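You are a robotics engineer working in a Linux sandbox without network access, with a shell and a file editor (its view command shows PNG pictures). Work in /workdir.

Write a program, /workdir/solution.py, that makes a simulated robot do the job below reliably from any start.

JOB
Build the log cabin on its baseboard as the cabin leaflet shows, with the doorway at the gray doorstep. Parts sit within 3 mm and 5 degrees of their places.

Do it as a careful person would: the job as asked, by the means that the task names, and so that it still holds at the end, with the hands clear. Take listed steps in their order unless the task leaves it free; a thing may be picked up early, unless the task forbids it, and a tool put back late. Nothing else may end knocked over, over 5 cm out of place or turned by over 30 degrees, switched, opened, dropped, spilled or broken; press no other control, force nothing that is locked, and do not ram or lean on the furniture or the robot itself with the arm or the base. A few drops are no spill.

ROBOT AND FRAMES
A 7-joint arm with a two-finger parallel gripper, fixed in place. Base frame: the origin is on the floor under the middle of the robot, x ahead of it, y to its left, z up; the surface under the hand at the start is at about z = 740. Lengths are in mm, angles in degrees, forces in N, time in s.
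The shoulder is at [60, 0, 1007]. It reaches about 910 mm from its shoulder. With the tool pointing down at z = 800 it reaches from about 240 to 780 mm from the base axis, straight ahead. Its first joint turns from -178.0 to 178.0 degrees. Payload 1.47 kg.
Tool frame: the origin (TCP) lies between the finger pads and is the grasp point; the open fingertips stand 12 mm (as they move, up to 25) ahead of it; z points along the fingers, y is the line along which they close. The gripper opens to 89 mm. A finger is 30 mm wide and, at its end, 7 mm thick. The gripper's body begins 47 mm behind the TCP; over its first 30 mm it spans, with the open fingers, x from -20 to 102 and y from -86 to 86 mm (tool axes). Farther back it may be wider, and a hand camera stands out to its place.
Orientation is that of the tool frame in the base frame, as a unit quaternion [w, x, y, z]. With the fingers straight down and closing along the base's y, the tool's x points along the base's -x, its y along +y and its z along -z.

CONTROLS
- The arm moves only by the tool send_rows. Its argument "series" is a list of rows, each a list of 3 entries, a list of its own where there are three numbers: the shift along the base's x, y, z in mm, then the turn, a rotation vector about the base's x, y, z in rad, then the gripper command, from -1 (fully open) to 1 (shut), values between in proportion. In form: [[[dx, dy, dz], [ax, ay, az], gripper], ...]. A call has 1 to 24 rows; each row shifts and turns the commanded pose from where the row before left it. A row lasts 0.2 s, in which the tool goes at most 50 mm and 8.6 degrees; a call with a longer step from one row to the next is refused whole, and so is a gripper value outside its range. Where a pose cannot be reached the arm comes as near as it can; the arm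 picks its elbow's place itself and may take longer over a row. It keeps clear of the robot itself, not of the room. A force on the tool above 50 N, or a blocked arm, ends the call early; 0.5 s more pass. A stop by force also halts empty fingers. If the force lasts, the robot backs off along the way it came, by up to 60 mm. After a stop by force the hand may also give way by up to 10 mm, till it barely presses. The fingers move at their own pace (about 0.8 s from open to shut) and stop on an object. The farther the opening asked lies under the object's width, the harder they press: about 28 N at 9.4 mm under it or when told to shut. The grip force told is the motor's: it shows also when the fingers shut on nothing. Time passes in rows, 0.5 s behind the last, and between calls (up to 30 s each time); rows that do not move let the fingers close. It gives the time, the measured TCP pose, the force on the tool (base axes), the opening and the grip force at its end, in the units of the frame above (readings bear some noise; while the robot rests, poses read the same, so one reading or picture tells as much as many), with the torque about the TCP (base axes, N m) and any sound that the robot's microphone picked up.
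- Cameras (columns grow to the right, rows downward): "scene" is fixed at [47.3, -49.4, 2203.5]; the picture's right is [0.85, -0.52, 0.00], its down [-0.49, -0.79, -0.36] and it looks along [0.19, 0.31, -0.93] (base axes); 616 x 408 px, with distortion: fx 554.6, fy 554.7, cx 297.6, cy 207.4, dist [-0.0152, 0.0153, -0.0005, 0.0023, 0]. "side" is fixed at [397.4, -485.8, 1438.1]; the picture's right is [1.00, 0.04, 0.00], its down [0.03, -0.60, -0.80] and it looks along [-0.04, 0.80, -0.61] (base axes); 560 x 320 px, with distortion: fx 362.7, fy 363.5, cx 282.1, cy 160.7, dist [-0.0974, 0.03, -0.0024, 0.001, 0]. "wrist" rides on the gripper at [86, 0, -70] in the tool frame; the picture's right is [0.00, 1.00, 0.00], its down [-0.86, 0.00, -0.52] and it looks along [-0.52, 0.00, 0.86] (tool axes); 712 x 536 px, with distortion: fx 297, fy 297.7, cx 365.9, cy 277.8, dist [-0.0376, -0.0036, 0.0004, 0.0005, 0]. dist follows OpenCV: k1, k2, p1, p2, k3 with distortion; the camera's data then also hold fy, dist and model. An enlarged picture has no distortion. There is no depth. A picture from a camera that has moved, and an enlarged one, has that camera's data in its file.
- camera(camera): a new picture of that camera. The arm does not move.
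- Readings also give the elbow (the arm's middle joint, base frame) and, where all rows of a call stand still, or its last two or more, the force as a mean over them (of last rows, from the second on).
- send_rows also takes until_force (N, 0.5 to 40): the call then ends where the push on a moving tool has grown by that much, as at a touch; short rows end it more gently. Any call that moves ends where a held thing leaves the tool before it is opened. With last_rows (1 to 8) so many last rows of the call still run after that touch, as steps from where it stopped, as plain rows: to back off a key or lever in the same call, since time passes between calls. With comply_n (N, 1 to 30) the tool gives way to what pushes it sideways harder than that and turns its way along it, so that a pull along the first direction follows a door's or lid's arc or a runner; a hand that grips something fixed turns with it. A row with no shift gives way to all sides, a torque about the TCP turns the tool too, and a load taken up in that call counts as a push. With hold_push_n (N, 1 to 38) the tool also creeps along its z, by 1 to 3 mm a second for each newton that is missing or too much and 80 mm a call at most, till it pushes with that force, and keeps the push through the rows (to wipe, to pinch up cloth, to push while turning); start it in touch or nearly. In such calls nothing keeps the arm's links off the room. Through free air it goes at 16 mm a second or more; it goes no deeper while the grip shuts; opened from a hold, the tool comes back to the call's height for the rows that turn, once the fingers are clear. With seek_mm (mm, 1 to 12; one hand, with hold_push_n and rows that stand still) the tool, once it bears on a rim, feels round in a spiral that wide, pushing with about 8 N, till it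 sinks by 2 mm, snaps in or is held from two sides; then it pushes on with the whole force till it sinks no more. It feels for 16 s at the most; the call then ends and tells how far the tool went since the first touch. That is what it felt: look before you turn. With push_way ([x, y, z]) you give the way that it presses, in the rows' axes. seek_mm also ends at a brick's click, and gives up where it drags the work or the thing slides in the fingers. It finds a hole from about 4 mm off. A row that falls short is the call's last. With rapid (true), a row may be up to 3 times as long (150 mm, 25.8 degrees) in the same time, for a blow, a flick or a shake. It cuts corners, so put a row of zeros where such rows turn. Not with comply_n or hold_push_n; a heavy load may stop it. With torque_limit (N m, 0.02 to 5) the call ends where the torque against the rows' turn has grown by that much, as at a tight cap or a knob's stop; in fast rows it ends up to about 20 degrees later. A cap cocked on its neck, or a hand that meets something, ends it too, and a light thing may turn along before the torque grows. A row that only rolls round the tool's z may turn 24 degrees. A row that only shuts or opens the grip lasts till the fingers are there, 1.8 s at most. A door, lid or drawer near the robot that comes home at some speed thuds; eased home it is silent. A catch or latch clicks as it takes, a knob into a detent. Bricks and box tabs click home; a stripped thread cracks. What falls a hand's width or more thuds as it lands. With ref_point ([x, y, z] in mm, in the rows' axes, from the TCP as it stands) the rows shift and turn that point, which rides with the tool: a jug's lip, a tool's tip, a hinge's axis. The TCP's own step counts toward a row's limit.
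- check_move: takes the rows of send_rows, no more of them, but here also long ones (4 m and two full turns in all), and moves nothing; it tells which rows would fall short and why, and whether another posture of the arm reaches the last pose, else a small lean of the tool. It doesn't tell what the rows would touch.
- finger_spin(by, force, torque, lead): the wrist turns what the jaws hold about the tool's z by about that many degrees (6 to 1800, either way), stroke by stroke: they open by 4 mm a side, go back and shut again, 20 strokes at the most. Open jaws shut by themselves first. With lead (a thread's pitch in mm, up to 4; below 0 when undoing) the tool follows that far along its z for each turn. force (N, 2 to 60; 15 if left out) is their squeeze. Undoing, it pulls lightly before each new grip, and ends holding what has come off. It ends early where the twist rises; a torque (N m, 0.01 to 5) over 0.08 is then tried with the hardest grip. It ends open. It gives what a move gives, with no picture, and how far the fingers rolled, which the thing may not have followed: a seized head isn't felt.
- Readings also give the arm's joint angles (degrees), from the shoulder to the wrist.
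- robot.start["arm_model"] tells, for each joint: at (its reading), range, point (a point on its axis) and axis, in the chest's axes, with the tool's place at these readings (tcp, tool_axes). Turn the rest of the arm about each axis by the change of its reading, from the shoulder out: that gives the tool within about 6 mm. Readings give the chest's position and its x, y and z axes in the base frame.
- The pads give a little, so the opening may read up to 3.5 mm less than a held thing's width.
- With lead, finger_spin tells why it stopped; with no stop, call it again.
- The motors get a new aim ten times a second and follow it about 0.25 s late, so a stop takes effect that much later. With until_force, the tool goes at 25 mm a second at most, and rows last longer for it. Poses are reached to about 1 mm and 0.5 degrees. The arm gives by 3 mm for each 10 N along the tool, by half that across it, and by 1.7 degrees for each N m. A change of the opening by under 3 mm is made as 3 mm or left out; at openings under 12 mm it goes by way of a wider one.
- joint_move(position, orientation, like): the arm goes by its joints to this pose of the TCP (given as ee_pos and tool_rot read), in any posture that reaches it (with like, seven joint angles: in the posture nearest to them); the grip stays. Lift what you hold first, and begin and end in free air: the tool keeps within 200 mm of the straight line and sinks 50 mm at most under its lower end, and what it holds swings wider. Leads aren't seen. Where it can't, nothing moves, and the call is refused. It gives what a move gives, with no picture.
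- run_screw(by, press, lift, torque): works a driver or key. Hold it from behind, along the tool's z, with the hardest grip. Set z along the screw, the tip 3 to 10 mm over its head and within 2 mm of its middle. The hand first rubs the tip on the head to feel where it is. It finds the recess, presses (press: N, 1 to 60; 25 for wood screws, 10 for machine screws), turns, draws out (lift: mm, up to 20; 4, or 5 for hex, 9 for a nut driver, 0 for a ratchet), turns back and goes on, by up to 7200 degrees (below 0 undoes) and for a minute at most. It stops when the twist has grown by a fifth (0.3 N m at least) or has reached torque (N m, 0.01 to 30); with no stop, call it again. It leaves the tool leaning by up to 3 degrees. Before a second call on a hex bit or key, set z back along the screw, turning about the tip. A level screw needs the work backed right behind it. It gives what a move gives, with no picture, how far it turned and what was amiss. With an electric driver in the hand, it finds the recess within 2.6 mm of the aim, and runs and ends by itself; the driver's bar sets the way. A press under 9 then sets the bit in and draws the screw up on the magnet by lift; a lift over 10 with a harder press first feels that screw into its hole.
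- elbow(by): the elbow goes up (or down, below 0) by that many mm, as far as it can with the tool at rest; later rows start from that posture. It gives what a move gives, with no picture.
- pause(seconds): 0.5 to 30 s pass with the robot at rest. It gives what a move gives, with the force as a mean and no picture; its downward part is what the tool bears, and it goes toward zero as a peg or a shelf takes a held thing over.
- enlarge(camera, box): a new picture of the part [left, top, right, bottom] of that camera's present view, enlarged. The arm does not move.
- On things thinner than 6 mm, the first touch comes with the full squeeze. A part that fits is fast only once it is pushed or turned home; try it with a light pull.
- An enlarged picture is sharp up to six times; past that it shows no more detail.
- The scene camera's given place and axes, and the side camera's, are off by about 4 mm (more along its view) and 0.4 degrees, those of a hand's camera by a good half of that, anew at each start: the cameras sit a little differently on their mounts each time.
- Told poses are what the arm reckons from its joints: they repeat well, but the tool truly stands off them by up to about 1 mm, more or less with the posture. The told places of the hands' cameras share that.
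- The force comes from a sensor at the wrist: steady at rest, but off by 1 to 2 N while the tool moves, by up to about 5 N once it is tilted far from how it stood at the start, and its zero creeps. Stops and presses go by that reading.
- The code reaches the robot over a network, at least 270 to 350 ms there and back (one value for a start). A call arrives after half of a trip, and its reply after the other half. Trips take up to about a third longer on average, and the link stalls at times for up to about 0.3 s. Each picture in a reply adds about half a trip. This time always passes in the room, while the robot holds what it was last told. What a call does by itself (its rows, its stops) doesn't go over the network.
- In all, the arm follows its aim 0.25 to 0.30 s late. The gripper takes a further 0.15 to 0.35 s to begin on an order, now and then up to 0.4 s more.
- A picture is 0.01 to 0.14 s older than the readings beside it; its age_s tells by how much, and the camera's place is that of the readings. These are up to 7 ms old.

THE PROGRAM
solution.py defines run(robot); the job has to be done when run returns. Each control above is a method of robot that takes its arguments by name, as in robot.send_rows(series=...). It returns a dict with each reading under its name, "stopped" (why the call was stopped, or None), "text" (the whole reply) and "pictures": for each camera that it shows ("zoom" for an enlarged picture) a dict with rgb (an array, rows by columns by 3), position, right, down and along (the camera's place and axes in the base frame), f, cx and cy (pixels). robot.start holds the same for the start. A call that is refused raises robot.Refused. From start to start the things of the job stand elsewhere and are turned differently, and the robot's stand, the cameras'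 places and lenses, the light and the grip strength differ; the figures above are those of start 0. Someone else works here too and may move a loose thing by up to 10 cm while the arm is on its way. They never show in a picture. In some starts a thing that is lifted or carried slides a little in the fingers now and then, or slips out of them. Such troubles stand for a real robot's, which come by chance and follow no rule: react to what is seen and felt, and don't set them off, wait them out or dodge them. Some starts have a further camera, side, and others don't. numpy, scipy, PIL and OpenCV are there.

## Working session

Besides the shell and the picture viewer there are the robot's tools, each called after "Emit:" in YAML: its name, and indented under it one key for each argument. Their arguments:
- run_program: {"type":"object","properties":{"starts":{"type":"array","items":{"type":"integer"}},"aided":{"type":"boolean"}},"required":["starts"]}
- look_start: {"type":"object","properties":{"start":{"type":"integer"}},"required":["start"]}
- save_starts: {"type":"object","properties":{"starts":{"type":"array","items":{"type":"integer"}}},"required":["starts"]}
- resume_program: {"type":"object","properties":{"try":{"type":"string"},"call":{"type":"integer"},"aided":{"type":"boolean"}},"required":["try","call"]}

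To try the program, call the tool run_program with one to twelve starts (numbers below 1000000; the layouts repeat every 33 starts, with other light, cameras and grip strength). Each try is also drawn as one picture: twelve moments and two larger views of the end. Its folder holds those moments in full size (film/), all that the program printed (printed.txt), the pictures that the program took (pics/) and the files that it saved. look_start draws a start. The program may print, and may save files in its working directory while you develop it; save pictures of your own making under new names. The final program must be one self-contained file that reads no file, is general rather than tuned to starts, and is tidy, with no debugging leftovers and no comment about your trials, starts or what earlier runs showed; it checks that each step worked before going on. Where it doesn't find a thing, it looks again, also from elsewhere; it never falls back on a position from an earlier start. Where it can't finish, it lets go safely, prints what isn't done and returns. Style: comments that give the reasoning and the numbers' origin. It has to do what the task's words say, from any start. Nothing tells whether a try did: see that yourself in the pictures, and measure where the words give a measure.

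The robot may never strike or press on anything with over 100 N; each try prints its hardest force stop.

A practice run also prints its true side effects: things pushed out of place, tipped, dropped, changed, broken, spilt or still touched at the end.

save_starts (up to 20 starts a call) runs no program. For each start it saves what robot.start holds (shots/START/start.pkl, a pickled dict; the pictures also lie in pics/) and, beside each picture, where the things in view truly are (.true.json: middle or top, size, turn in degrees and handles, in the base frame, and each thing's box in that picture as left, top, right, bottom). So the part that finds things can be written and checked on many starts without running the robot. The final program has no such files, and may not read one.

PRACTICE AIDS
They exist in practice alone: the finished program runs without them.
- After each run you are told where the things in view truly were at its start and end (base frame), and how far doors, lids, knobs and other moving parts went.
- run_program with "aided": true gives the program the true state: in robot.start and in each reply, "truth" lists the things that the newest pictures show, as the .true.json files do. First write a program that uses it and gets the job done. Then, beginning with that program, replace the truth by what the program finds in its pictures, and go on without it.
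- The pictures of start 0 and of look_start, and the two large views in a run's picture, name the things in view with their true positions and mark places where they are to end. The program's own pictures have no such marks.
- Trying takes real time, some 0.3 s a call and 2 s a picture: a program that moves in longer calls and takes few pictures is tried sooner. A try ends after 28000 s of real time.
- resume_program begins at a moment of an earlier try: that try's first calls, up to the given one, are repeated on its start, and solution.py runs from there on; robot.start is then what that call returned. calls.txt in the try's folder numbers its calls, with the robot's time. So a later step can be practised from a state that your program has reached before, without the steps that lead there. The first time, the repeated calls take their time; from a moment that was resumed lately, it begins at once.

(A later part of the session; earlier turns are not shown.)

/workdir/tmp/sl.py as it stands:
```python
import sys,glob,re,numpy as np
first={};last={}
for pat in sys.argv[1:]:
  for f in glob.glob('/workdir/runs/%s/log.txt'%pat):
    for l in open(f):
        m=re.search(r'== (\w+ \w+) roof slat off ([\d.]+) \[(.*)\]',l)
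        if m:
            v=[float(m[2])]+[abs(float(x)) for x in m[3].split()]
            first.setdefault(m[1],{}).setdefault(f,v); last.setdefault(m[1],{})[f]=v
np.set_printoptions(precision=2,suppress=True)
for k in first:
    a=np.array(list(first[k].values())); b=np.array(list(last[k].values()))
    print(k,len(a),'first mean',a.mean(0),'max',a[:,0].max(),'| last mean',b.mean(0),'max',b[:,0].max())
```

Emit:
run_program:
  starts: [160,161,162,163,164,165,166,167,168,169,170,171]

```text
start 160: the program ran to its end; ended at 2190 s after 1223 calls; force stops 0; side effects: none; picture: runs/062_start160/film.png
truly, at the start (base frame, mm): cabin baseboard middle [254.0, 441.0, 755.0], turned -48.0 degrees; end wall log middle [-151.0, 683.0, 756.0], turned 136.0 degrees; end wall log middle [9.0, 507.0, 759.0], turned -45.0 degrees; doorway log middle [165.0, 573.0, 759.0], turned -143.0 degrees; doorway log middle [233.0, 680.0, 759.0], turned -30.0 degrees; long wall log middle [25.0, 682.0, 759.0], turned -45.0 degrees; end wall log middle [-62.0, 642.0, 759.0], turned -45.0 degrees; end wall log middle [41.0, 539.0, 759.0], turned -45.0 degrees; doorway log middle [500.0, 33.0, 757.0], turned -82.0 degrees; doorway log middle [608.0, 128.0, 747.0], turned -130.0 degrees; long wall log middle [57.0, 714.0, 759.0], turned -45.0 degrees; end wall log middle [-30.0, 674.0, 759.0], turned -45.0 degrees; end wall log middle [73.0, 571.0, 759.0], turned -45.0 degrees; long wall log middle [88.0, 746.0, 759.0], turned -45.0 degrees; long wall log middle [120.0, 778.0, 759.0], turned -45.0 degrees; cabin gable middle [509.0, 331.0, 775.0], turned -44.0 degrees
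truly, at the end (base frame, mm): cabin baseboard middle [254.0, 441.0, 755.0], turned -48.0 degrees; end wall log middle [310.0, 390.0, 809.0], turned 42.0 degrees; end wall log middle [209.0, 503.0, 771.0], turned -138.0 degrees; doorway log middle [270.0, 378.0, 780.0], turned 132.0 degrees; doorway log middle [193.0, 463.0, 800.0], turned -48.0 degrees; long wall log middle [288.0, 471.0, 780.0], turned -48.0 degrees; end wall log middle [310.0, 390.0, 790.0], turned -138.0 degrees; end wall log middle [310.0, 390.0, 771.0], turned -138.0 degrees; doorway log middle [193.0, 463.0, 780.0], turned -48.0 degrees; long wall log middle [288.0, 472.0, 800.0], turned -48.0 degrees; end wall log middle [209.0, 503.0, 809.0], turned -138.0 degrees; end wall log middle [209.0, 502.0, 790.0], turned -138.0 degrees; long wall log middle [287.0, 471.0, 819.0], turned -48.0 degrees; long wall log middle [231.0, 420.0, 819.0], turned -48.0 degrees; cabin gable middle [208.0, 502.0, 845.0], turned 42.0 degrees; cabin gable middle [310.0, 389.0, 845.0], turned 42.0 degrees
With 13 parts to go: the long log has slid in the fingers.
With 9 parts to go: the end log has slid in the fingers.
With 6 parts to go: stopped in row 3: the force on the tool changed by as much as was asked; the commanded pose now lies on the row's line, as far along as the tool got.
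With 2 parts to go: stopped in row 10: the held thing left the tool; the commanded pose is now the measured one.
With 1 parts to go: stopped in row 8: the held thing left the tool; the commanded pose is now the measured one.
With 1 parts to go: there is no free way for the hand.
The cabin is built; each part was seen in its seat.

start 161: the program ran to its end; ended at 1401 s after 810 calls; force stops 0; side effects: none; picture: runs/062_start161/film.png
truly, at the start (base frame, mm): cabin baseboard middle [464.0, 62.0, 755.0], turned -90.0 degrees; end wall log middle [341.0, 547.0, 747.0], turned 173.0 degrees; end wall log middle [315.0, 302.0, 759.0], turned -90.0 degrees; doorway log middle [454.0, 244.0, 759.0], turned 69.0 degrees; doorway log middle [592.0, 251.0, 759.0], turned -73.0 degrees; long wall log middle [450.0, 415.0, 759.0], turned -90.0 degrees; end wall log middle [360.0, 448.0, 759.0], turned -90.0 degrees; end wall log middle [360.0, 302.0, 759.0], turned -90.0 degrees; doorway log middle [336.0, -336.0, 759.0], turned 1.0 degrees; doorway log middle [434.0, -365.0, 759.0], turned -54.0 degrees; long wall log middle [495.0, 415.0, 759.0], turned -90.0 degrees; end wall log middle [405.0, 448.0, 759.0], turned -90.0 degrees; end wall log middle [405.0, 302.0, 759.0], turned -90.0 degrees; long wall log middle [540.0, 415.0, 759.0], turned -90.0 degrees; long wall log middle [585.0, 415.0, 759.0], turned -90.0 degrees; cabin gable middle [528.0, -173.0, 775.0], turned -89.0 degrees
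truly, at the end (base frame, mm): cabin baseboard middle [464.0, 62.0, 755.0], turned -90.0 degrees; end wall log middle [472.0, -15.0, 809.0], turned 0.0 degrees; end wall log middle [472.0, 138.0, 771.0], turned -180.0 degrees; doorway log middle [434.0, 4.0, 780.0], turned 90.0 degrees; doorway log middle [434.0, 5.0, 800.0], turned 89.0 degrees; long wall log middle [510.0, 62.0, 780.0], turned -90.0 degrees; end wall log middle [472.0, -14.0, 790.0], turned -180.0 degrees; end wall log middle [473.0, -14.0, 771.0], turned -180.0 degrees; doorway log middle [434.0, 119.0, 780.0], turned -90.0 degrees; doorway log middle [434.0, 119.0, 800.0], turned -90.0 degrees; long wall log middle [510.0, 62.0, 800.0], turned -90.0 degrees; end wall log middle [472.0, 138.0, 809.0], turned -180.0 degrees; end wall log middle [472.0, 138.0, 790.0], turned -180.0 degrees; long wall log middle [509.0, 61.0, 819.0], turned -90.0 degrees; long wall log middle [433.0, 61.0, 819.0], turned -90.0 degrees; cabin gable middle [472.0, 138.0, 845.0], turned 0.0 degrees
With 18 parts to go: the long log isn't where it was seen.
The cabin is built; each part was seen in its seat.

start 162: the program ran to its end; ended at 1694 s after 941 calls; force stops 0; side effects: none; picture: runs/062_start162/film.png
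truly, at the start (base frame, mm): cabin baseboard middle [292.0, 471.0, 755.0], turned -49.0 degrees; end wall log middle [-59.0, 646.0, 759.0], turned -45.0 degrees; end wall log middle [45.0, 542.0, 759.0], turned -45.0 degrees; doorway log middle [177.0, 622.0, 759.0], turned 45.0 degrees; doorway log middle [247.0, 693.0, 759.0], turned 45.0 degrees; long wall log middle [60.0, 718.0, 759.0], turned -45.0 degrees; end wall log middle [-27.0, 677.0, 759.0], turned -45.0 degrees; end wall log middle [76.0, 574.0, 759.0], turned -45.0 degrees; doorway log middle [506.0, 80.0, 759.0], turned -3.0 degrees; doorway log middle [629.0, 222.0, 759.0], turned -83.0 degrees; long wall log middle [92.0, 750.0, 759.0], turned -45.0 degrees; end wall log middle [-28.0, 752.0, 759.0], turned 129.0 degrees; end wall log middle [108.0, 606.0, 759.0], turned -45.0 degrees; long wall log middle [124.0, 781.0, 759.0], turned -45.0 degrees; long wall log middle [156.0, 813.0, 759.0], turned -45.0 degrees; cabin gable middle [543.0, 374.0, 775.0], turned -46.0 degrees
truly, at the end (base frame, mm): cabin baseboard middle [292.0, 471.0, 755.0], turned -49.0 degrees; end wall log middle [348.0, 420.0, 790.0], turned -139.0 degrees; end wall log middle [248.0, 534.0, 771.0], turned -140.0 degrees; doorway log middle [232.0, 496.0, 800.0], turned -49.0 degrees; doorway log middle [306.0, 409.0, 800.0], turned 131.0 degrees; long wall log middle [327.0, 501.0, 780.0], turned -49.0 degrees; end wall log middle [248.0, 535.0, 809.0], turned -139.0 degrees; end wall log middle [348.0, 419.0, 771.0], turned -139.0 degrees; doorway log middle [231.0, 495.0, 780.0], turned -49.0 degrees; doorway log middle [306.0, 409.0, 780.0], turned 131.0 degrees; long wall log middle [327.0, 502.0, 800.0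], turned -49.0 degrees; end wall log middle [347.0, 420.0, 809.0], turned 41.0 degrees; end wall log middle [249.0, 534.0, 790.0], turned -139.0 degrees; long wall log middle [326.0, 502.0, 819.0], turned -49.0 degrees; long wall log middle [268.0, 452.0, 819.0], turned 131.0 degrees; cabin gable middle [247.0, 534.0, 845.0], turned 41.0 degrees
With 3 parts to go: stopped in row 8: the held thing left the tool; the commanded pose is now the measured one.
With 3 parts to go: there is no free way for the hand.
The cabin is built; each part was seen in its seat.

start 163: the program ran to its end; ended at 1429 s after 806 calls; force stops 0; side effects: none; picture: runs/062_start163/film.png
truly, at the start (base frame, mm): cabin baseboard middle [411.0, 456.0, 755.0], turned -43.0 degrees; end wall log middle [-28.0, 657.0, 757.0], turned 173.0 degrees; end wall log middle [151.0, 507.0, 759.0], turned -45.0 degrees; doorway log middle [283.0, 587.0, 759.0], turned 45.0 degrees; doorway log middle [351.0, 646.0, 759.0], turned 24.0 degrees; long wall log middle [166.0, 682.0, 759.0], turned -45.0 degrees; end wall log middle [79.0, 642.0, 759.0], turned -45.0 degrees; end wall log middle [182.0, 539.0, 759.0], turned -45.0 degrees; doorway log middle [596.0, 57.0, 759.0], turned -82.0 degrees; doorway log middle [730.0, 217.0, 759.0], turned -141.0 degrees; long wall log middle [198.0, 714.0, 759.0], turned -45.0 degrees; end wall log middle [111.0, 674.0, 759.0], turned -45.0 degrees; end wall log middle [214.0, 571.0, 759.0], turned -45.0 degrees; long wall log middle [230.0, 746.0, 759.0], turned -45.0 degrees; long wall log middle [262.0, 778.0, 759.0], turned -45.0 degrees; cabin gable middle [698.0, 329.0, 775.0], turned 161.0 degrees
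truly, at the end (base frame, mm): cabin baseboard middle [410.0, 456.0, 755.0], turned -43.0 degrees; end wall log middle [361.0, 514.0, 809.0], turned 47.0 degrees; end wall log middle [361.0, 514.0, 771.0], turned -133.0 degrees; doorway log middle [432.0, 395.0, 780.0], turned 137.0 degrees; doorway log middle [431.0, 395.0, 800.0], turned 136.0 degrees; long wall log middle [442.0, 490.0, 780.0], turned -43.0 degrees; end wall log middle [471.0, 410.0, 790.0], turned -133.0 degrees; end wall log middle [471.0, 410.0, 771.0], turned -133.0 degrees; doorway log middle [348.0, 474.0, 780.0], turned -43.0 degrees; doorway log middle [348.0, 473.0, 800.0], turned -43.0 degrees; long wall log middle [441.0, 489.0, 800.0], turned -43.0 degrees; end wall log middle [471.0, 410.0, 809.0], turned -133.0 degrees; end wall log middle [361.0, 514.0, 790.0], turned -133.0 degrees; long wall log middle [442.0, 490.0, 819.0], turned -44.0 degrees; long wall log middle [390.0, 435.0, 819.0], turned 137.0 degrees; cabin gable middle [361.0, 515.0, 845.0], turned -133.0 degrees
The cabin is built; each part was seen in its seat.

start 164: the program ran to its end; ended at 1500 s after 820 calls; force stops 0; side effects: none; picture: runs/062_start164/film.png
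truly, at the start (base frame, mm): cabin baseboard middle [385.0, 474.0, 755.0], turned -44.0 degrees; end wall log middle [-24.0, 662.0, 759.0], turned -49.0 degrees; end wall log middle [123.0, 536.0, 759.0], turned -47.0 degrees; doorway log middle [258.0, 612.0, 759.0], turned 43.0 degrees; doorway log middle [349.0, 676.0, 759.0], turned -114.0 degrees; long wall log middle [145.0, 711.0, 759.0], turned -47.0 degrees; end wall log middle [57.0, 674.0, 759.0], turned -47.0 degrees; end wall log middle [156.0, 567.0, 759.0], turned -47.0 degrees; doorway log middle [655.0, 79.0, 747.0], turned -131.0 degrees; doorway log middle [713.0, 242.0, 759.0], turned -44.0 degrees; long wall log middle [178.0, 742.0, 759.0], turned -47.0 degrees; end wall log middle [90.0, 705.0, 759.0], turned -47.0 degrees; end wall log middle [189.0, 598.0, 759.0], turned -47.0 degrees; long wall log middle [211.0, 773.0, 759.0], turned -47.0 degrees; long wall log middle [244.0, 803.0, 759.0], turned -47.0 degrees; cabin gable middle [617.0, 344.0, 775.0], turned -47.0 degrees
truly, at the end (base frame, mm): cabin baseboard middle [385.0, 474.0, 755.0], turned -44.0 degrees; end wall log middle [446.0, 427.0, 790.0], turned -135.0 degrees; end wall log middle [337.0, 532.0, 771.0], turned -134.0 degrees; doorway log middle [324.0, 492.0, 780.0], turned -44.0 degrees; doorway log middle [323.0, 492.0, 800.0], turned -44.0 degrees; long wall log middle [417.0, 507.0, 780.0], turned -44.0 degrees; end wall log middle [337.0, 532.0, 809.0], turned -134.0 degrees; end wall log middle [446.0, 427.0, 771.0], turned -134.0 degrees; doorway log middle [405.0, 412.0, 800.0], turned 136.0 degrees; doorway log middle [406.0, 412.0, 780.0], turned 135.0 degrees; long wall log middle [417.0, 507.0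, 800.0], turned -44.0 degrees; end wall log middle [446.0, 426.0, 809.0], turned -134.0 degrees; end wall log middle [337.0, 533.0, 790.0], turned -134.0 degrees; long wall log middle [418.0, 506.0, 819.0], turned 136.0 degrees; long wall log middle [365.0, 452.0, 819.0], turned 136.0 degrees; cabin gable middle [337.0, 532.0, 845.0], turned 46.0 degrees
The cabin is built; each part was seen in its seat.

start 165: the program ran to its end; ended at 1385 s after 806 calls; force stops 0; side effects: none; picture: runs/062_start165/film.png
truly, at the start (base frame, mm): cabin baseboard middle [309.0, 384.0, 755.0], turned -64.0 degrees; end wall log middle [-76.0, 570.0, 759.0], turned -72.0 degrees; end wall log middle [45.0, 472.0, 759.0], turned -45.0 degrees; doorway log middle [189.0, 540.0, 759.0], turned 102.0 degrees; doorway log middle [247.0, 622.0, 759.0], turned 45.0 degrees; long wall log middle [11.0, 704.0, 759.0], turned -42.0 degrees; end wall log middle [-27.0, 607.0, 759.0], turned -45.0 degrees; end wall log middle [76.0, 503.0, 759.0], turned -45.0 degrees; doorway log middle [580.0, 30.0, 759.0], turned 86.0 degrees; doorway log middle [672.0, 129.0, 759.0], turned 95.0 degrees; long wall log middle [92.0, 679.0, 759.0], turned -45.0 degrees; end wall log middle [5.0, 639.0, 759.0], turned -45.0 degrees; end wall log middle [108.0, 535.0, 759.0], turned -45.0 degrees; long wall log middle [70.0, 750.0, 759.0], turned -42.0 degrees; long wall log middle [156.0, 742.0, 759.0], turned -45.0 degrees; cabin gable middle [568.0, 265.0, 775.0], turned -48.0 degrees
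truly, at the end (base frame, mm): cabin baseboard middle [309.0, 384.0, 755.0], turned -64.0 degrees; end wall log middle [350.0, 320.0, 790.0], turned -154.0 degrees; end wall log middle [283.0, 456.0, 790.0], turned 26.0 degrees; doorway log middle [308.0, 319.0, 780.0], turned 116.0 degrees; doorway log middle [307.0, 319.0, 800.0], turned 116.0 degrees; long wall log middle [350.0, 404.0, 800.0], turned -64.0 degrees; end wall log middle [283.0, 456.0, 809.0], turned 26.0 degrees; end wall log middle [283.0, 456.0, 771.0], turned 26.0 degrees; doorway log middle [257.0, 423.0, 780.0], turned -64.0 degrees; doorway log middle [257.0, 422.0, 800.0], turned -64.0 degrees; long wall log middle [350.0, 404.0, 780.0], turned -64.0 degrees; end wall log middle [350.0, 319.0, 809.0], turned -154.0 degrees; end wall log middle [350.0, 320.0, 771.0], turned -154.0 degrees; long wall log middle [282.0, 371.0, 819.0], turned -64.0 degrees; long wall log middle [350.0, 404.0, 819.0], turned -64.0 degrees; cabin gable middle [282.0, 456.0, 845.0], turned 26.0 degrees
With 20 parts to go: the end log isn't where it was seen.
With 20 parts to go: the end log isn't where it was seen.
The cabin is built; each part was seen in its seat.

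start 166: the program ran to its end; ended at 1601 s after 938 calls; force stops 0; side effects: none; picture: runs/062_start166/film.png
truly, at the start (base frame, mm): cabin baseboard middle [410.0, 372.0, 755.0], turned -43.0 degrees; end wall log middle [-14.0, 467.0, 747.0], turned -50.0 degrees; end wall log middle [137.0, 392.0, 759.0], turned 127.0 degrees; doorway log middle [329.0, 482.0, 747.0], turned -130.0 degrees; doorway log middle [322.0, 563.0, 759.0], turned 48.0 degrees; long wall log middle [133.0, 577.0, 759.0], turned -42.0 degrees; end wall log middle [49.0, 532.0, 759.0], turned -42.0 degrees; end wall log middle [158.0, 435.0, 759.0], turned -42.0 degrees; doorway log middle [566.0, -98.0, 750.0], turned -37.0 degrees; doorway log middle [738.0, 26.0, 747.0], turned 65.0 degrees; long wall log middle [163.0, 611.0, 759.0], turned -42.0 degrees; end wall log middle [79.0, 566.0, 759.0], turned -42.0 degrees; end wall log middle [188.0, 469.0, 759.0], turned -42.0 degrees; long wall log middle [193.0, 645.0, 759.0], turned -42.0 degrees; long wall log middle [251.0, 718.0, 747.0], turned -40.0 degrees; cabin gable middle [619.0, 227.0, 775.0], turned -44.0 degrees
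truly, at the end (base frame, mm): cabin baseboard middle [410.0, 372.0, 755.0], turned -43.0 degrees; end wall log middle [471.0, 326.0, 809.0], turned -133.0 degrees; end wall log middle [360.0, 430.0, 771.0], turned 48.0 degrees; doorway log middle [347.0, 388.0, 800.0], turned -43.0 degrees; doorway log middle [432.0, 311.0, 780.0], turned 137.0 degrees; long wall log middle [441.0, 406.0, 780.0], turned -43.0 degrees; end wall log middle [471.0, 326.0, 790.0], turned -133.0 degrees; end wall log middle [471.0, 326.0, 771.0], turned -133.0 degrees; doorway log middle [348.0, 389.0, 780.0], turned -43.0 degrees; doorway log middle [431.0, 311.0, 800.0], turned 137.0 degrees; long wall log middle [441.0, 405.0, 800.0], turned -43.0 degrees; end wall log middle [360.0, 429.0, 809.0], turned -133.0 degrees; end wall log middle [360.0, 429.0, 790.0], turned -133.0 degrees; long wall log middle [441.0, 406.0, 819.0], turned -43.0 degrees; long wall log middle [390.0, 350.0, 819.0], turned 137.0 degrees; cabin gable middle [360.0, 430.0, 845.0], turned 47.0 degrees
With 12 parts to go: the fingers shut to 0 mm on the doorway log.
With 12 parts to go: the doorway log isn't where it was seen.
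The cabin is built; each part was seen in its seat.

start 167: the program ran to its end; ended at 1475 s after 834 calls; force stops 0; side effects: none; picture: runs/062_start167/film.png
truly, at the start (base frame, mm): cabin baseboard middle [449.0, 179.0, 755.0], turned -95.0 degrees; end wall log middle [315.0, 542.0, 759.0], turned -89.0 degrees; end wall log middle [317.0, 396.0, 759.0], turned -89.0 degrees; doorway log middle [468.0, 362.0, 759.0], turned 1.0 degrees; doorway log middle [568.0, 363.0, 759.0], turned 1.0 degrees; long wall log middle [451.0, 511.0, 759.0], turned -89.0 degrees; end wall log middle [360.0, 543.0, 759.0], turned -89.0 degrees; end wall log middle [362.0, 397.0, 759.0], turned -89.0 degrees; doorway log middle [364.0, -301.0, 753.0], turned -131.0 degrees; doorway log middle [408.0, -255.0, 759.0], turned -96.0 degrees; long wall log middle [496.0, 512.0, 759.0], turned -89.0 degrees; end wall log middle [414.0, 620.0, 758.0], turned -81.0 degrees; end wall log middle [407.0, 398.0, 759.0], turned -89.0 degrees; long wall log middle [535.0, 536.0, 759.0], turned -90.0 degrees; long wall log middle [586.0, 513.0, 759.0], turned -89.0 degrees; cabin gable middle [537.0, -177.0, 775.0], turned 94.0 degrees
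truly, at the end (base frame, mm): cabin baseboard middle [449.0, 179.0, 755.0], turned -95.0 degrees; end wall log middle [450.0, 103.0, 790.0], turned 175.0 degrees; end wall log middle [464.0, 254.0, 771.0], turned -5.0 degrees; doorway log middle [414.0, 124.0, 780.0], turned 85.0 degrees; doorway log middle [424.0, 239.0, 800.0], turned -95.0 degrees; long wall log middle [494.0, 174.0, 780.0], turned -95.0 degrees; end wall log middle [463.0, 254.0, 809.0], turned -5.0 degrees; end wall log middle [451.0, 103.0, 771.0], turned 175.0 degrees; doorway log middle [414.0, 125.0, 800.0], turned 85.0 degrees; doorway log middle [424.0, 239.0, 780.0], turned -95.0 degrees; long wall log middle [495.0, 175.0, 800.0], turned -95.0 degrees; end wall log middle [450.0, 103.0, 809.0], turned 175.0 degrees; end wall log middle [464.0, 254.0, 790.0], turned -5.0 degrees; long wall log middle [494.0, 175.0, 819.0], turned -95.0 degrees; long wall log middle [419.0, 181.0, 819.0], turned -95.0 degrees; cabin gable middle [463.0, 253.0, 845.0], turned 175.0 degrees
With 14 parts to go: the end log isn't where it was seen.
With 14 parts to go: the end log isn't where it was seen.
The cabin is built; each part was seen in its seat.

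start 168: the program ran to its end; ended at 1296 s after 740 calls; force stops 0; side effects: none; picture: runs/062_start168/film.png
truly, at the start (base frame, mm): cabin baseboard middle [304.0, 470.0, 755.0], turned -49.0 degrees; end wall log middle [-100.0, 597.0, 759.0], turned -43.0 degrees; end wall log middle [7.0, 497.0, 759.0], turned -43.0 degrees; doorway log middle [132.0, 627.0, 759.0], turned -40.0 degrees; doorway log middle [204.0, 655.0, 759.0], turned 47.0 degrees; long wall log middle [16.0, 673.0, 759.0], turned -43.0 degrees; end wall log middle [-69.0, 630.0, 759.0], turned -43.0 degrees; end wall log middle [37.0, 530.0, 759.0], turned -43.0 degrees; doorway log middle [545.0, 65.0, 759.0], turned 115.0 degrees; doorway log middle [648.0, 170.0, 759.0], turned 99.0 degrees; long wall log middle [-7.0, 774.0, 759.0], turned 140.0 degrees; end wall log middle [-39.0, 662.0, 759.0], turned -43.0 degrees; end wall log middle [68.0, 563.0, 759.0], turned -43.0 degrees; long wall log middle [78.0, 739.0, 759.0], turned -43.0 degrees; long wall log middle [108.0, 772.0, 759.0], turned -43.0 degrees; cabin gable middle [523.0, 296.0, 775.0], turned -46.0 degrees
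truly, at the end (base frame, mm): cabin baseboard middle [304.0, 470.0, 755.0], turned -49.0 degrees; end wall log middle [360.0, 418.0, 790.0], turned -139.0 degrees; end wall log middle [260.0, 532.0, 771.0], turned -139.0 degrees; doorway log middle [243.0, 492.0, 800.0], turned -49.0 degrees; doorway log middle [319.0, 407.0, 800.0], turned 131.0 degrees; long wall log middle [338.0, 500.0, 780.0], turned -49.0 degrees; end wall log middle [260.0, 532.0, 809.0], turned -139.0 degrees; end wall log middle [360.0, 418.0, 771.0], turned -138.0 degrees; doorway log middle [243.0, 493.0, 780.0], turned -49.0 degrees; doorway log middle [319.0, 407.0, 780.0], turned 131.0 degrees; long wall log middle [281.0, 450.0, 819.0], turned 131.0 degrees; end wall log middle [360.0, 418.0, 809.0], turned -139.0 degrees; end wall log middle [260.0, 532.0, 790.0], turned -139.0 degrees; long wall log middle [338.0, 499.0, 800.0], turned -48.0 degrees; long wall log middle [338.0, 499.0, 819.0], turned -49.0 degrees; cabin gable middle [260.0, 532.0, 845.0], turned 41.0 degrees
The cabin is built; each part was seen in its seat.

start 169: the program ran to its end; ended at 1388 s after 799 calls; force stops 0; side effects: none; picture: runs/062_start169/film.png
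truly, at the start (base frame, mm): cabin baseboard middle [473.0, -29.0, 755.0], turned -89.0 degrees; end wall log middle [309.0, 331.0, 759.0], turned -88.0 degrees; end wall log middle [314.0, 185.0, 759.0], turned -88.0 degrees; doorway log middle [465.0, 153.0, 759.0], turned 2.0 degrees; doorway log middle [565.0, 156.0, 759.0], turned 2.0 degrees; long wall log middle [447.0, 379.0, 759.0], turned -87.0 degrees; end wall log middle [354.0, 332.0, 759.0], turned -88.0 degrees; end wall log middle [346.0, 188.0, 759.0], turned 94.0 degrees; doorway log middle [391.0, -458.0, 759.0], turned -130.0 degrees; doorway log middle [525.0, -457.0, 759.0], turned -134.0 degrees; long wall log middle [490.0, 304.0, 759.0], turned -88.0 degrees; end wall log middle [414.0, 370.0, 759.0], turned -83.0 degrees; end wall log middle [404.0, 188.0, 759.0], turned -88.0 degrees; long wall log middle [535.0, 305.0, 759.0], turned -88.0 degrees; long wall log middle [580.0, 307.0, 759.0], turned -88.0 degrees; cabin gable middle [551.0, -278.0, 775.0], turned -93.0 degrees
truly, at the end (base frame, mm): cabin baseboard middle [473.0, -29.0, 755.0], turned -89.0 degrees; end wall log middle [482.0, -105.0, 790.0], turned -180.0 degrees; end wall log middle [480.0, 47.0, 771.0], turned -179.0 degrees; doorway log middle [442.0, 28.0, 780.0], turned -89.0 degrees; doorway log middle [443.0, -87.0, 780.0], turned 90.0 degrees; long wall log middle [519.0, -29.0, 800.0], turned -89.0 degrees; end wall log middle [480.0, 47.0, 809.0], turned -179.0 degrees; end wall log middle [482.0, -105.0, 771.0], turned 1.0 degrees; doorway log middle [442.0, 28.0, 800.0], turned -90.0 degrees; doorway log middle [444.0, -86.0, 800.0], turned 90.0 degrees; long wall log middle [518.0, -29.0, 780.0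], turned -89.0 degrees; end wall log middle [482.0, -105.0, 809.0], turned -180.0 degrees; end wall log middle [480.0, 47.0, 790.0], turned -179.0 degrees; long wall log middle [519.0, -28.0, 819.0], turned -89.0 degrees; long wall log middle [443.0, -29.0, 819.0], turned -90.0 degrees; cabin gable middle [481.0, 47.0, 845.0], turned 1.0 degrees
The cabin is built; each part was seen in its seat.

start 170: the program ran to its end; ended at 1306 s after 741 calls; force stops 0; side effects: none; picture: runs/062_start170/film.png
truly, at the start (base frame, mm): cabin baseboard middle [389.0, 404.0, 755.0], turned -49.0 degrees; end wall log middle [-27.0, 523.0, 759.0], turned -43.0 degrees; end wall log middle [61.0, 418.0, 759.0], turned -71.0 degrees; doorway log middle [218.0, 496.0, 759.0], turned -80.0 degrees; doorway log middle [277.0, 584.0, 759.0], turned 47.0 degrees; long wall log middle [89.0, 600.0, 759.0], turned -43.0 degrees; end wall log middle [3.0, 556.0, 759.0], turned -43.0 degrees; end wall log middle [111.0, 458.0, 759.0], turned -43.0 degrees; doorway log middle [488.0, -24.0, 750.0], turned 141.0 degrees; doorway log middle [585.0, 15.0, 759.0], turned -80.0 degrees; long wall log middle [119.0, 634.0, 759.0], turned -43.0 degrees; end wall log middle [34.0, 590.0, 759.0], turned -43.0 degrees; end wall log middle [141.0, 491.0, 759.0], turned -43.0 degrees; long wall log middle [149.0, 667.0, 759.0], turned -43.0 degrees; long wall log middle [180.0, 700.0, 759.0], turned -43.0 degrees; cabin gable middle [587.0, 255.0, 775.0], turned -45.0 degrees
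truly, at the end (base frame, mm): cabin baseboard middle [389.0, 404.0, 755.0], turned -49.0 degrees; end wall log middle [444.0, 352.0, 790.0], turned -139.0 degrees; end wall log middle [345.0, 466.0, 771.0], turned -139.0 degrees; doorway log middle [404.0, 341.0, 780.0], turned 131.0 degrees; doorway log middle [403.0, 340.0, 800.0], turned 131.0 degrees; long wall log middle [423.0, 434.0, 780.0], turned -49.0 degrees; end wall log middle [344.0, 466.0, 809.0], turned -138.0 degrees; end wall log middle [445.0, 352.0, 771.0], turned -139.0 degrees; doorway log middle [328.0, 427.0, 780.0], turned -49.0 degrees; doorway log middle [328.0, 427.0, 800.0], turned -49.0 degrees; long wall log middle [423.0, 434.0, 800.0], turned -49.0 degrees; end wall log middle [444.0, 352.0, 809.0], turned -139.0 degrees; end wall log middle [345.0, 466.0, 790.0], turned -139.0 degrees; long wall log middle [423.0, 434.0, 819.0], turned -49.0 degrees; long wall log middle [365.0, 384.0, 819.0], turned -49.0 degrees; cabin gable middle [345.0, 466.0, 845.0], turned 41.0 degrees
The cabin is built; each part was seen in its seat.

start 171: the program ran to its end; ended at 1294 s after 750 calls; force stops 0; side effects: none; picture: runs/062_start171/film.png
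truly, at the start (base frame, mm): cabin baseboard middle [446.0, 372.0, 755.0], turned -46.0 degrees; end wall log middle [2.0, 563.0, 759.0], turned -21.0 degrees; end wall log middle [166.0, 426.0, 759.0], turned -43.0 degrees; doorway log middle [341.0, 512.0, 759.0], turned -147.0 degrees; doorway log middle [364.0, 583.0, 759.0], turned 47.0 degrees; long wall log middle [175.0, 602.0, 759.0], turned -43.0 degrees; end wall log middle [90.0, 559.0, 759.0], turned -43.0 degrees; end wall log middle [197.0, 459.0, 759.0], turned -43.0 degrees; doorway log middle [699.0, 26.0, 759.0], turned -111.0 degrees; doorway log middle [803.0, 101.0, 759.0], turned -178.0 degrees; long wall log middle [206.0, 635.0, 759.0], turned -43.0 degrees; end wall log middle [121.0, 592.0, 759.0], turned -43.0 degrees; end wall log middle [227.0, 492.0, 759.0], turned -43.0 degrees; long wall log middle [237.0, 668.0, 759.0], turned -43.0 degrees; long wall log middle [268.0, 701.0, 759.0], turned -43.0 degrees; cabin gable middle [669.0, 240.0, 775.0], turned -48.0 degrees
truly, at the end (base frame, mm): cabin baseboard middle [446.0, 372.0, 755.0], turned -46.0 degrees; end wall log middle [399.0, 432.0, 809.0], turned -136.0 degrees; end wall log middle [400.0, 432.0, 771.0], turned -136.0 degrees; doorway log middle [385.0, 392.0, 780.0], turned -46.0 degrees; doorway log middle [384.0, 392.0, 800.0], turned -45.0 degrees; long wall log middle [479.0, 404.0, 780.0], turned -46.0 degrees; end wall log middle [505.0, 323.0, 790.0], turned -136.0 degrees; end wall log middle [505.0, 323.0, 771.0], turned -136.0 degrees; doorway log middle [465.0, 310.0, 780.0], turned 133.0 degrees; doorway log middle [464.0, 310.0, 800.0], turned 134.0 degrees; long wall log middle [479.0, 403.0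, 800.0], turned -46.0 degrees; end wall log middle [504.0, 322.0, 809.0], turned -136.0 degrees; end wall log middle [399.0, 432.0, 790.0], turned -136.0 degrees; long wall log middle [478.0, 404.0, 819.0], turned -46.0 degrees; long wall log middle [424.0, 351.0, 819.0], turned -46.0 degrees; cabin gable middle [398.0, 431.0, 845.0], turned 44.0 degrees
The cabin is built; each part was seen in its seat.
```

```bash
cd /workdir; python3 tmp/sl.py "062_*"; sed -n '/With 2 parts/,$p' runs/062_start160/log.txt | grep -v -E "^(ee_pos|tool_rot)" | cut -c1-175; echo ------; sed -n '/With 3 parts/,$p' runs/062_start162/log.txt | grep -v -E "^(ee_pos|tool_rot)" | cut -c1-175 | head -24
```

```text
lower back 12 first mean [0.34 0.57 0.59 0.38 1.42 0.12 0.16] max 0.47 | last mean [0.42 0.52 0.92 0.39 1.31 0.07 0.15] max 0.66
lower front 12 first mean [0.33 0.59 0.42 0.23 1.39 0.08 0.16] max 0.57 | last mean [0.38 0.58 0.49 0.33 1.37 0.07 0.16] max 0.61
upper back 12 first mean [0.44 0.53 0.75 0.37 1.73 0.16 0.18] max 0.85 | last mean [0.42 0.5  0.5  0.46 1.94 0.17 0.22] max 0.48
upper front 12 first mean [0.39 0.61 0.59 0.27 1.57 0.11 0.14] max 0.58 | last mean [0.4  0.59 0.64 0.46 1.55 0.1  0.17] max 0.53
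TROUBLE With 2 parts to go: stopped in row 10: the held thing left the tool; the commanded pose is now the measured one.
856  stock: missing {'slat': 1} surplus {}
908  stock done: missing {} surplus {} ['slat [317.2 408.7 865.6] yaw -44.7 pitch 5.4 roll 148.5 m 0.69']
908 fetch upper back roof slat
914  examine slat [317.1 408.6 865.8] yaw -44.7 pitch 5.4 roll 148.4 m 0.68
923  pick slat [317.  409.  865.8] yaw -44.5 pitch 5.4 roll 148.4 m 0.72 hold [-38.9  -0.   40.4] lean 34 open 44.6 -> 33.2
926  line_up dhold [-0.31, 0.4, -0.21, 0.07, 0.33, 0.16] m 0.61 dbase [0.29, -0.06, -0.01] m 0.55
   h 1.3 False
938 == upper back roof slat off 0.85 [-1.6 -1.8  0.9  1.6 -0.1 -0. ] m 0.69 t 1698
947  shove [355.1 365.9 885.6] [350.  371.5 885.6]
953 == upper back roof slat off 0.91 [-0.3 -1.9  1.9  2.  -0.1 -0.1] m 0.71 t 1726
961  shove [275.7 561.9 851. ] [269.3 556.1 851. ]
969  shove [377.6 449.  850.9] [371.2 443.2 850.9]
976 == upper back roof slat off 0.39 [-0.4  0.3  0.3  1.9 -0.1 -0.1] m 0.68 t 1764
976 fetch upper front roof slat
982 == lower back roof slat off 0.68 [-0.5  1.7 -1.   1.3 -0.1 -0. ] m 0.78 t 1773
989 == lower front roof slat off 0.44 [ 0.5 -0.9  0.8  1.5 -0.  -0.1] m 0.77 t 1783
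995 == upper back roof slat off 0.40 [-0.3  0.4  0.3  2.  -0.  -0.1] m 0.66 t 1791
995 fetch upper front roof slat
1002  examine slat [482.7 285.1 761.3] yaw 135.1 pitch 0.0 roll -0.0 m 0.55
1012  pick slat [482.4 285.9 761.3] yaw 135.0 pitch 0.0 roll -0.0 m 0.75 hold [-12.   0.  21.] lean 0 open 44.6 -> 32.7
   ! 1013 send_rows stopped in row 8: the held thing left the tool; the commanded pose is now the measured one [0.8, 0.2, -0.7]
   SLIP at [346.4 354.7 944.6] t 1826.2 since grip 6.2 opening 0.0
TROUBLE With 1 parts to go: stopped in row 8: the held thing left the tool; the commanded pose is now the measured one.
1014  stock: missing {'slat': 1} surplus {}
1048  stock done: missing {} surplus {} []
1048 fetch upper front roof slat
1056 == lower back roof slat off 1.56 [ 4.4  1.4 -0.8  2.3  0.   0. ] m 0.77 t 1898
1064  shove [211.  569.8 869.4] [218.  562.  869.4]
1071 == lower back roof slat off 0.54 [-0.2  1.3 -0.9  2.1  0.  -0. ] m 0.77 t 1925
1077 == lower front roof slat off 0.35 [ 0.5 -0.8  0.4  1.3  0.  -0.1] m 0.77 t 1935
1083 == upper back roof slat off 0.28 [-0.6  0.5  0.3  0.  -0.   0. ] m 0.64 t 1944
1083 fetch upper front roof slat
1090  examine slat [417.1 335.7 761.7] yaw 115.5 pitch 2.6 roll -0.1 m 0.53
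1099  pick slat [417.5 335.5 761.7] yaw 115.3 pitch 2.6 roll -0.1 m 0.71 hold [-12.    0.   23.5] lean 13 open 52.6 -> 32.7
TROUBLE With 1 parts to go: there is no free way for the hand.
1110  put slat [456.7 278.5 752.7] yaw 45.2 pitch 0.0 roll -0.2 m 0.71
1110  stock: missing {} surplus {}
1148  stock done: missing {} surplus {} []
1148 fetch upper front roof slat
1154 == lower back roof slat off 0.56 [-0.4  1.4 -0.9  1.7 -0.   0. ] m 0.78 t 2072
1160 == lower front roof slat off 0.36 [ 0.5 -0.9  0.3  1.4 -0.  -0. ] m 0.76 t 2082
1166 == upper back roof slat off 0.32 [-0.6  0.6  0.2 -1.6  0.   0.1] m 0.67 t 2092
1166 fetch upper front roof slat
1172  examine slat [457.3 278.8 753.3] yaw 45.2 pitch -0.0 roll 0.0 m 0.74
1181  pick slat [456.6 278.8 753.3] yaw 45.4 pitch -0.0 roll 0.0 m 0.63 hold [-12.   0.  23.] lean 0 open 44.6 -> 32.7
1184  line_up dhold [0.91, 0.17, -0.01, -0.0, -0.01, 0.17] m 0.73 dbase [0.37, 0.49, 0.1] m 0.76
   h 1.3 False
1196 == upper front roof slat off 0.39 [ 1.  -0.4  0.4  1.8 -0.   0.1] m 0.70 t 2148
1196 fetch nothing
1203 == lower back roof slat off 0.56 [-0.3  1.4 -0.9  1.6 -0.   0. ] m 0.78 t 2159
1209 == lower front roof slat off 0.47 [ 0.5 -0.8  0.6  2.3  0.  -0.1] m 0.79 t 2168
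1216 == upper back roof slat off 0.39 [-0.6  0.1  0.2  1.9 -0.   0. ] m 0.62 t 2178
1222 == upper front roof slat off 0.53 [ 1.  -1.   0.7  2.  -0.  -0. ] m 0.70 t 2188
PRINT The cabin is built; each part was seen in its seat.
END
------
TROUBLE With 3 parts to go: stopped in row 8: the held thing left the tool; the commanded pose is now the measured one.
685  stock: missing {'slat': 1} surplus {}
717  stock done: missing {} surplus {} ['slat [378.7 317.6 765.7] yaw -30.1 pitch 0.8 roll 2.9 m 0.66']
717 fetch lower front roof slat
723 == lower back roof slat off 0.48 [1.  1.  0.1 1.5 0.2 0.1] m 0.79 t 1306
723 fetch lower front roof slat
731  examine slat [379.6 317.3 765.2] yaw -30.0 pitch 0.5 roll 0.4 m 0.62
740  pick slat [378.5 317.3 765.2] yaw -30.0 pitch 0.5 roll 0.4 m 0.77 hold [-11.7   0.   21.5] lean 10 open 44.6 -> 32.9
TROUBLE With 3 parts to go: there is no free way for the hand.
751  put slat [542.8  35.1 748.1] yaw 44.7 pitch 0.1 roll 0.2 m 0.77
751  stock: missing {} surplus {}
804  stock done: missing {} surplus {} []
804 fetch lower front roof slat
810  examine slat [543.9  35.3 743.1] yaw 44.6 pitch -0.0 roll -0.0 m 0.77
819  pick slat [544.1  35.4 743.1] yaw 44.9 pitch -0.0 roll -0.0 m 0.76 hold [-12.   0.  23.] lean 0 open 44.6 -> 32.9
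823  line_up dhold [1.67, 0.44, 0.02, -0.01, -0.05, 0.14] m 0.78 dbase [0.23, 0.14, -0.03] m 0.59
   h 0.8 False
835 == lower front roof slat off 0.31 [ 0.9  0.1  0.3  1.4 -0.1 -0.1] m 0.78 t 1508
835 fetch upper back roof slat
841  examine slat [477.4 287.7 760.1] yaw 134.5 pitch -0.0 roll -0.0 m 0.63
850  pick slat [477.5 286.9 760.1] yaw 134.5 pitch -0.0 roll -0.0 m 0.78 hold [-12.   0.  21.] lean 0 open 44.6 -> 32.9
853  line_up dhold [0.59, 0.42, -0.14, -0.01, 0.24, 0.1] m 0.75 dbase [-0.4, -0.02, -0.08] m 0.78
   h 0.6 False
865 == upper back roof slat off 0.37 [ 0.6 -0.1  0.9  0.3 -0.1 -0.1] m 0.78 t 1564
```

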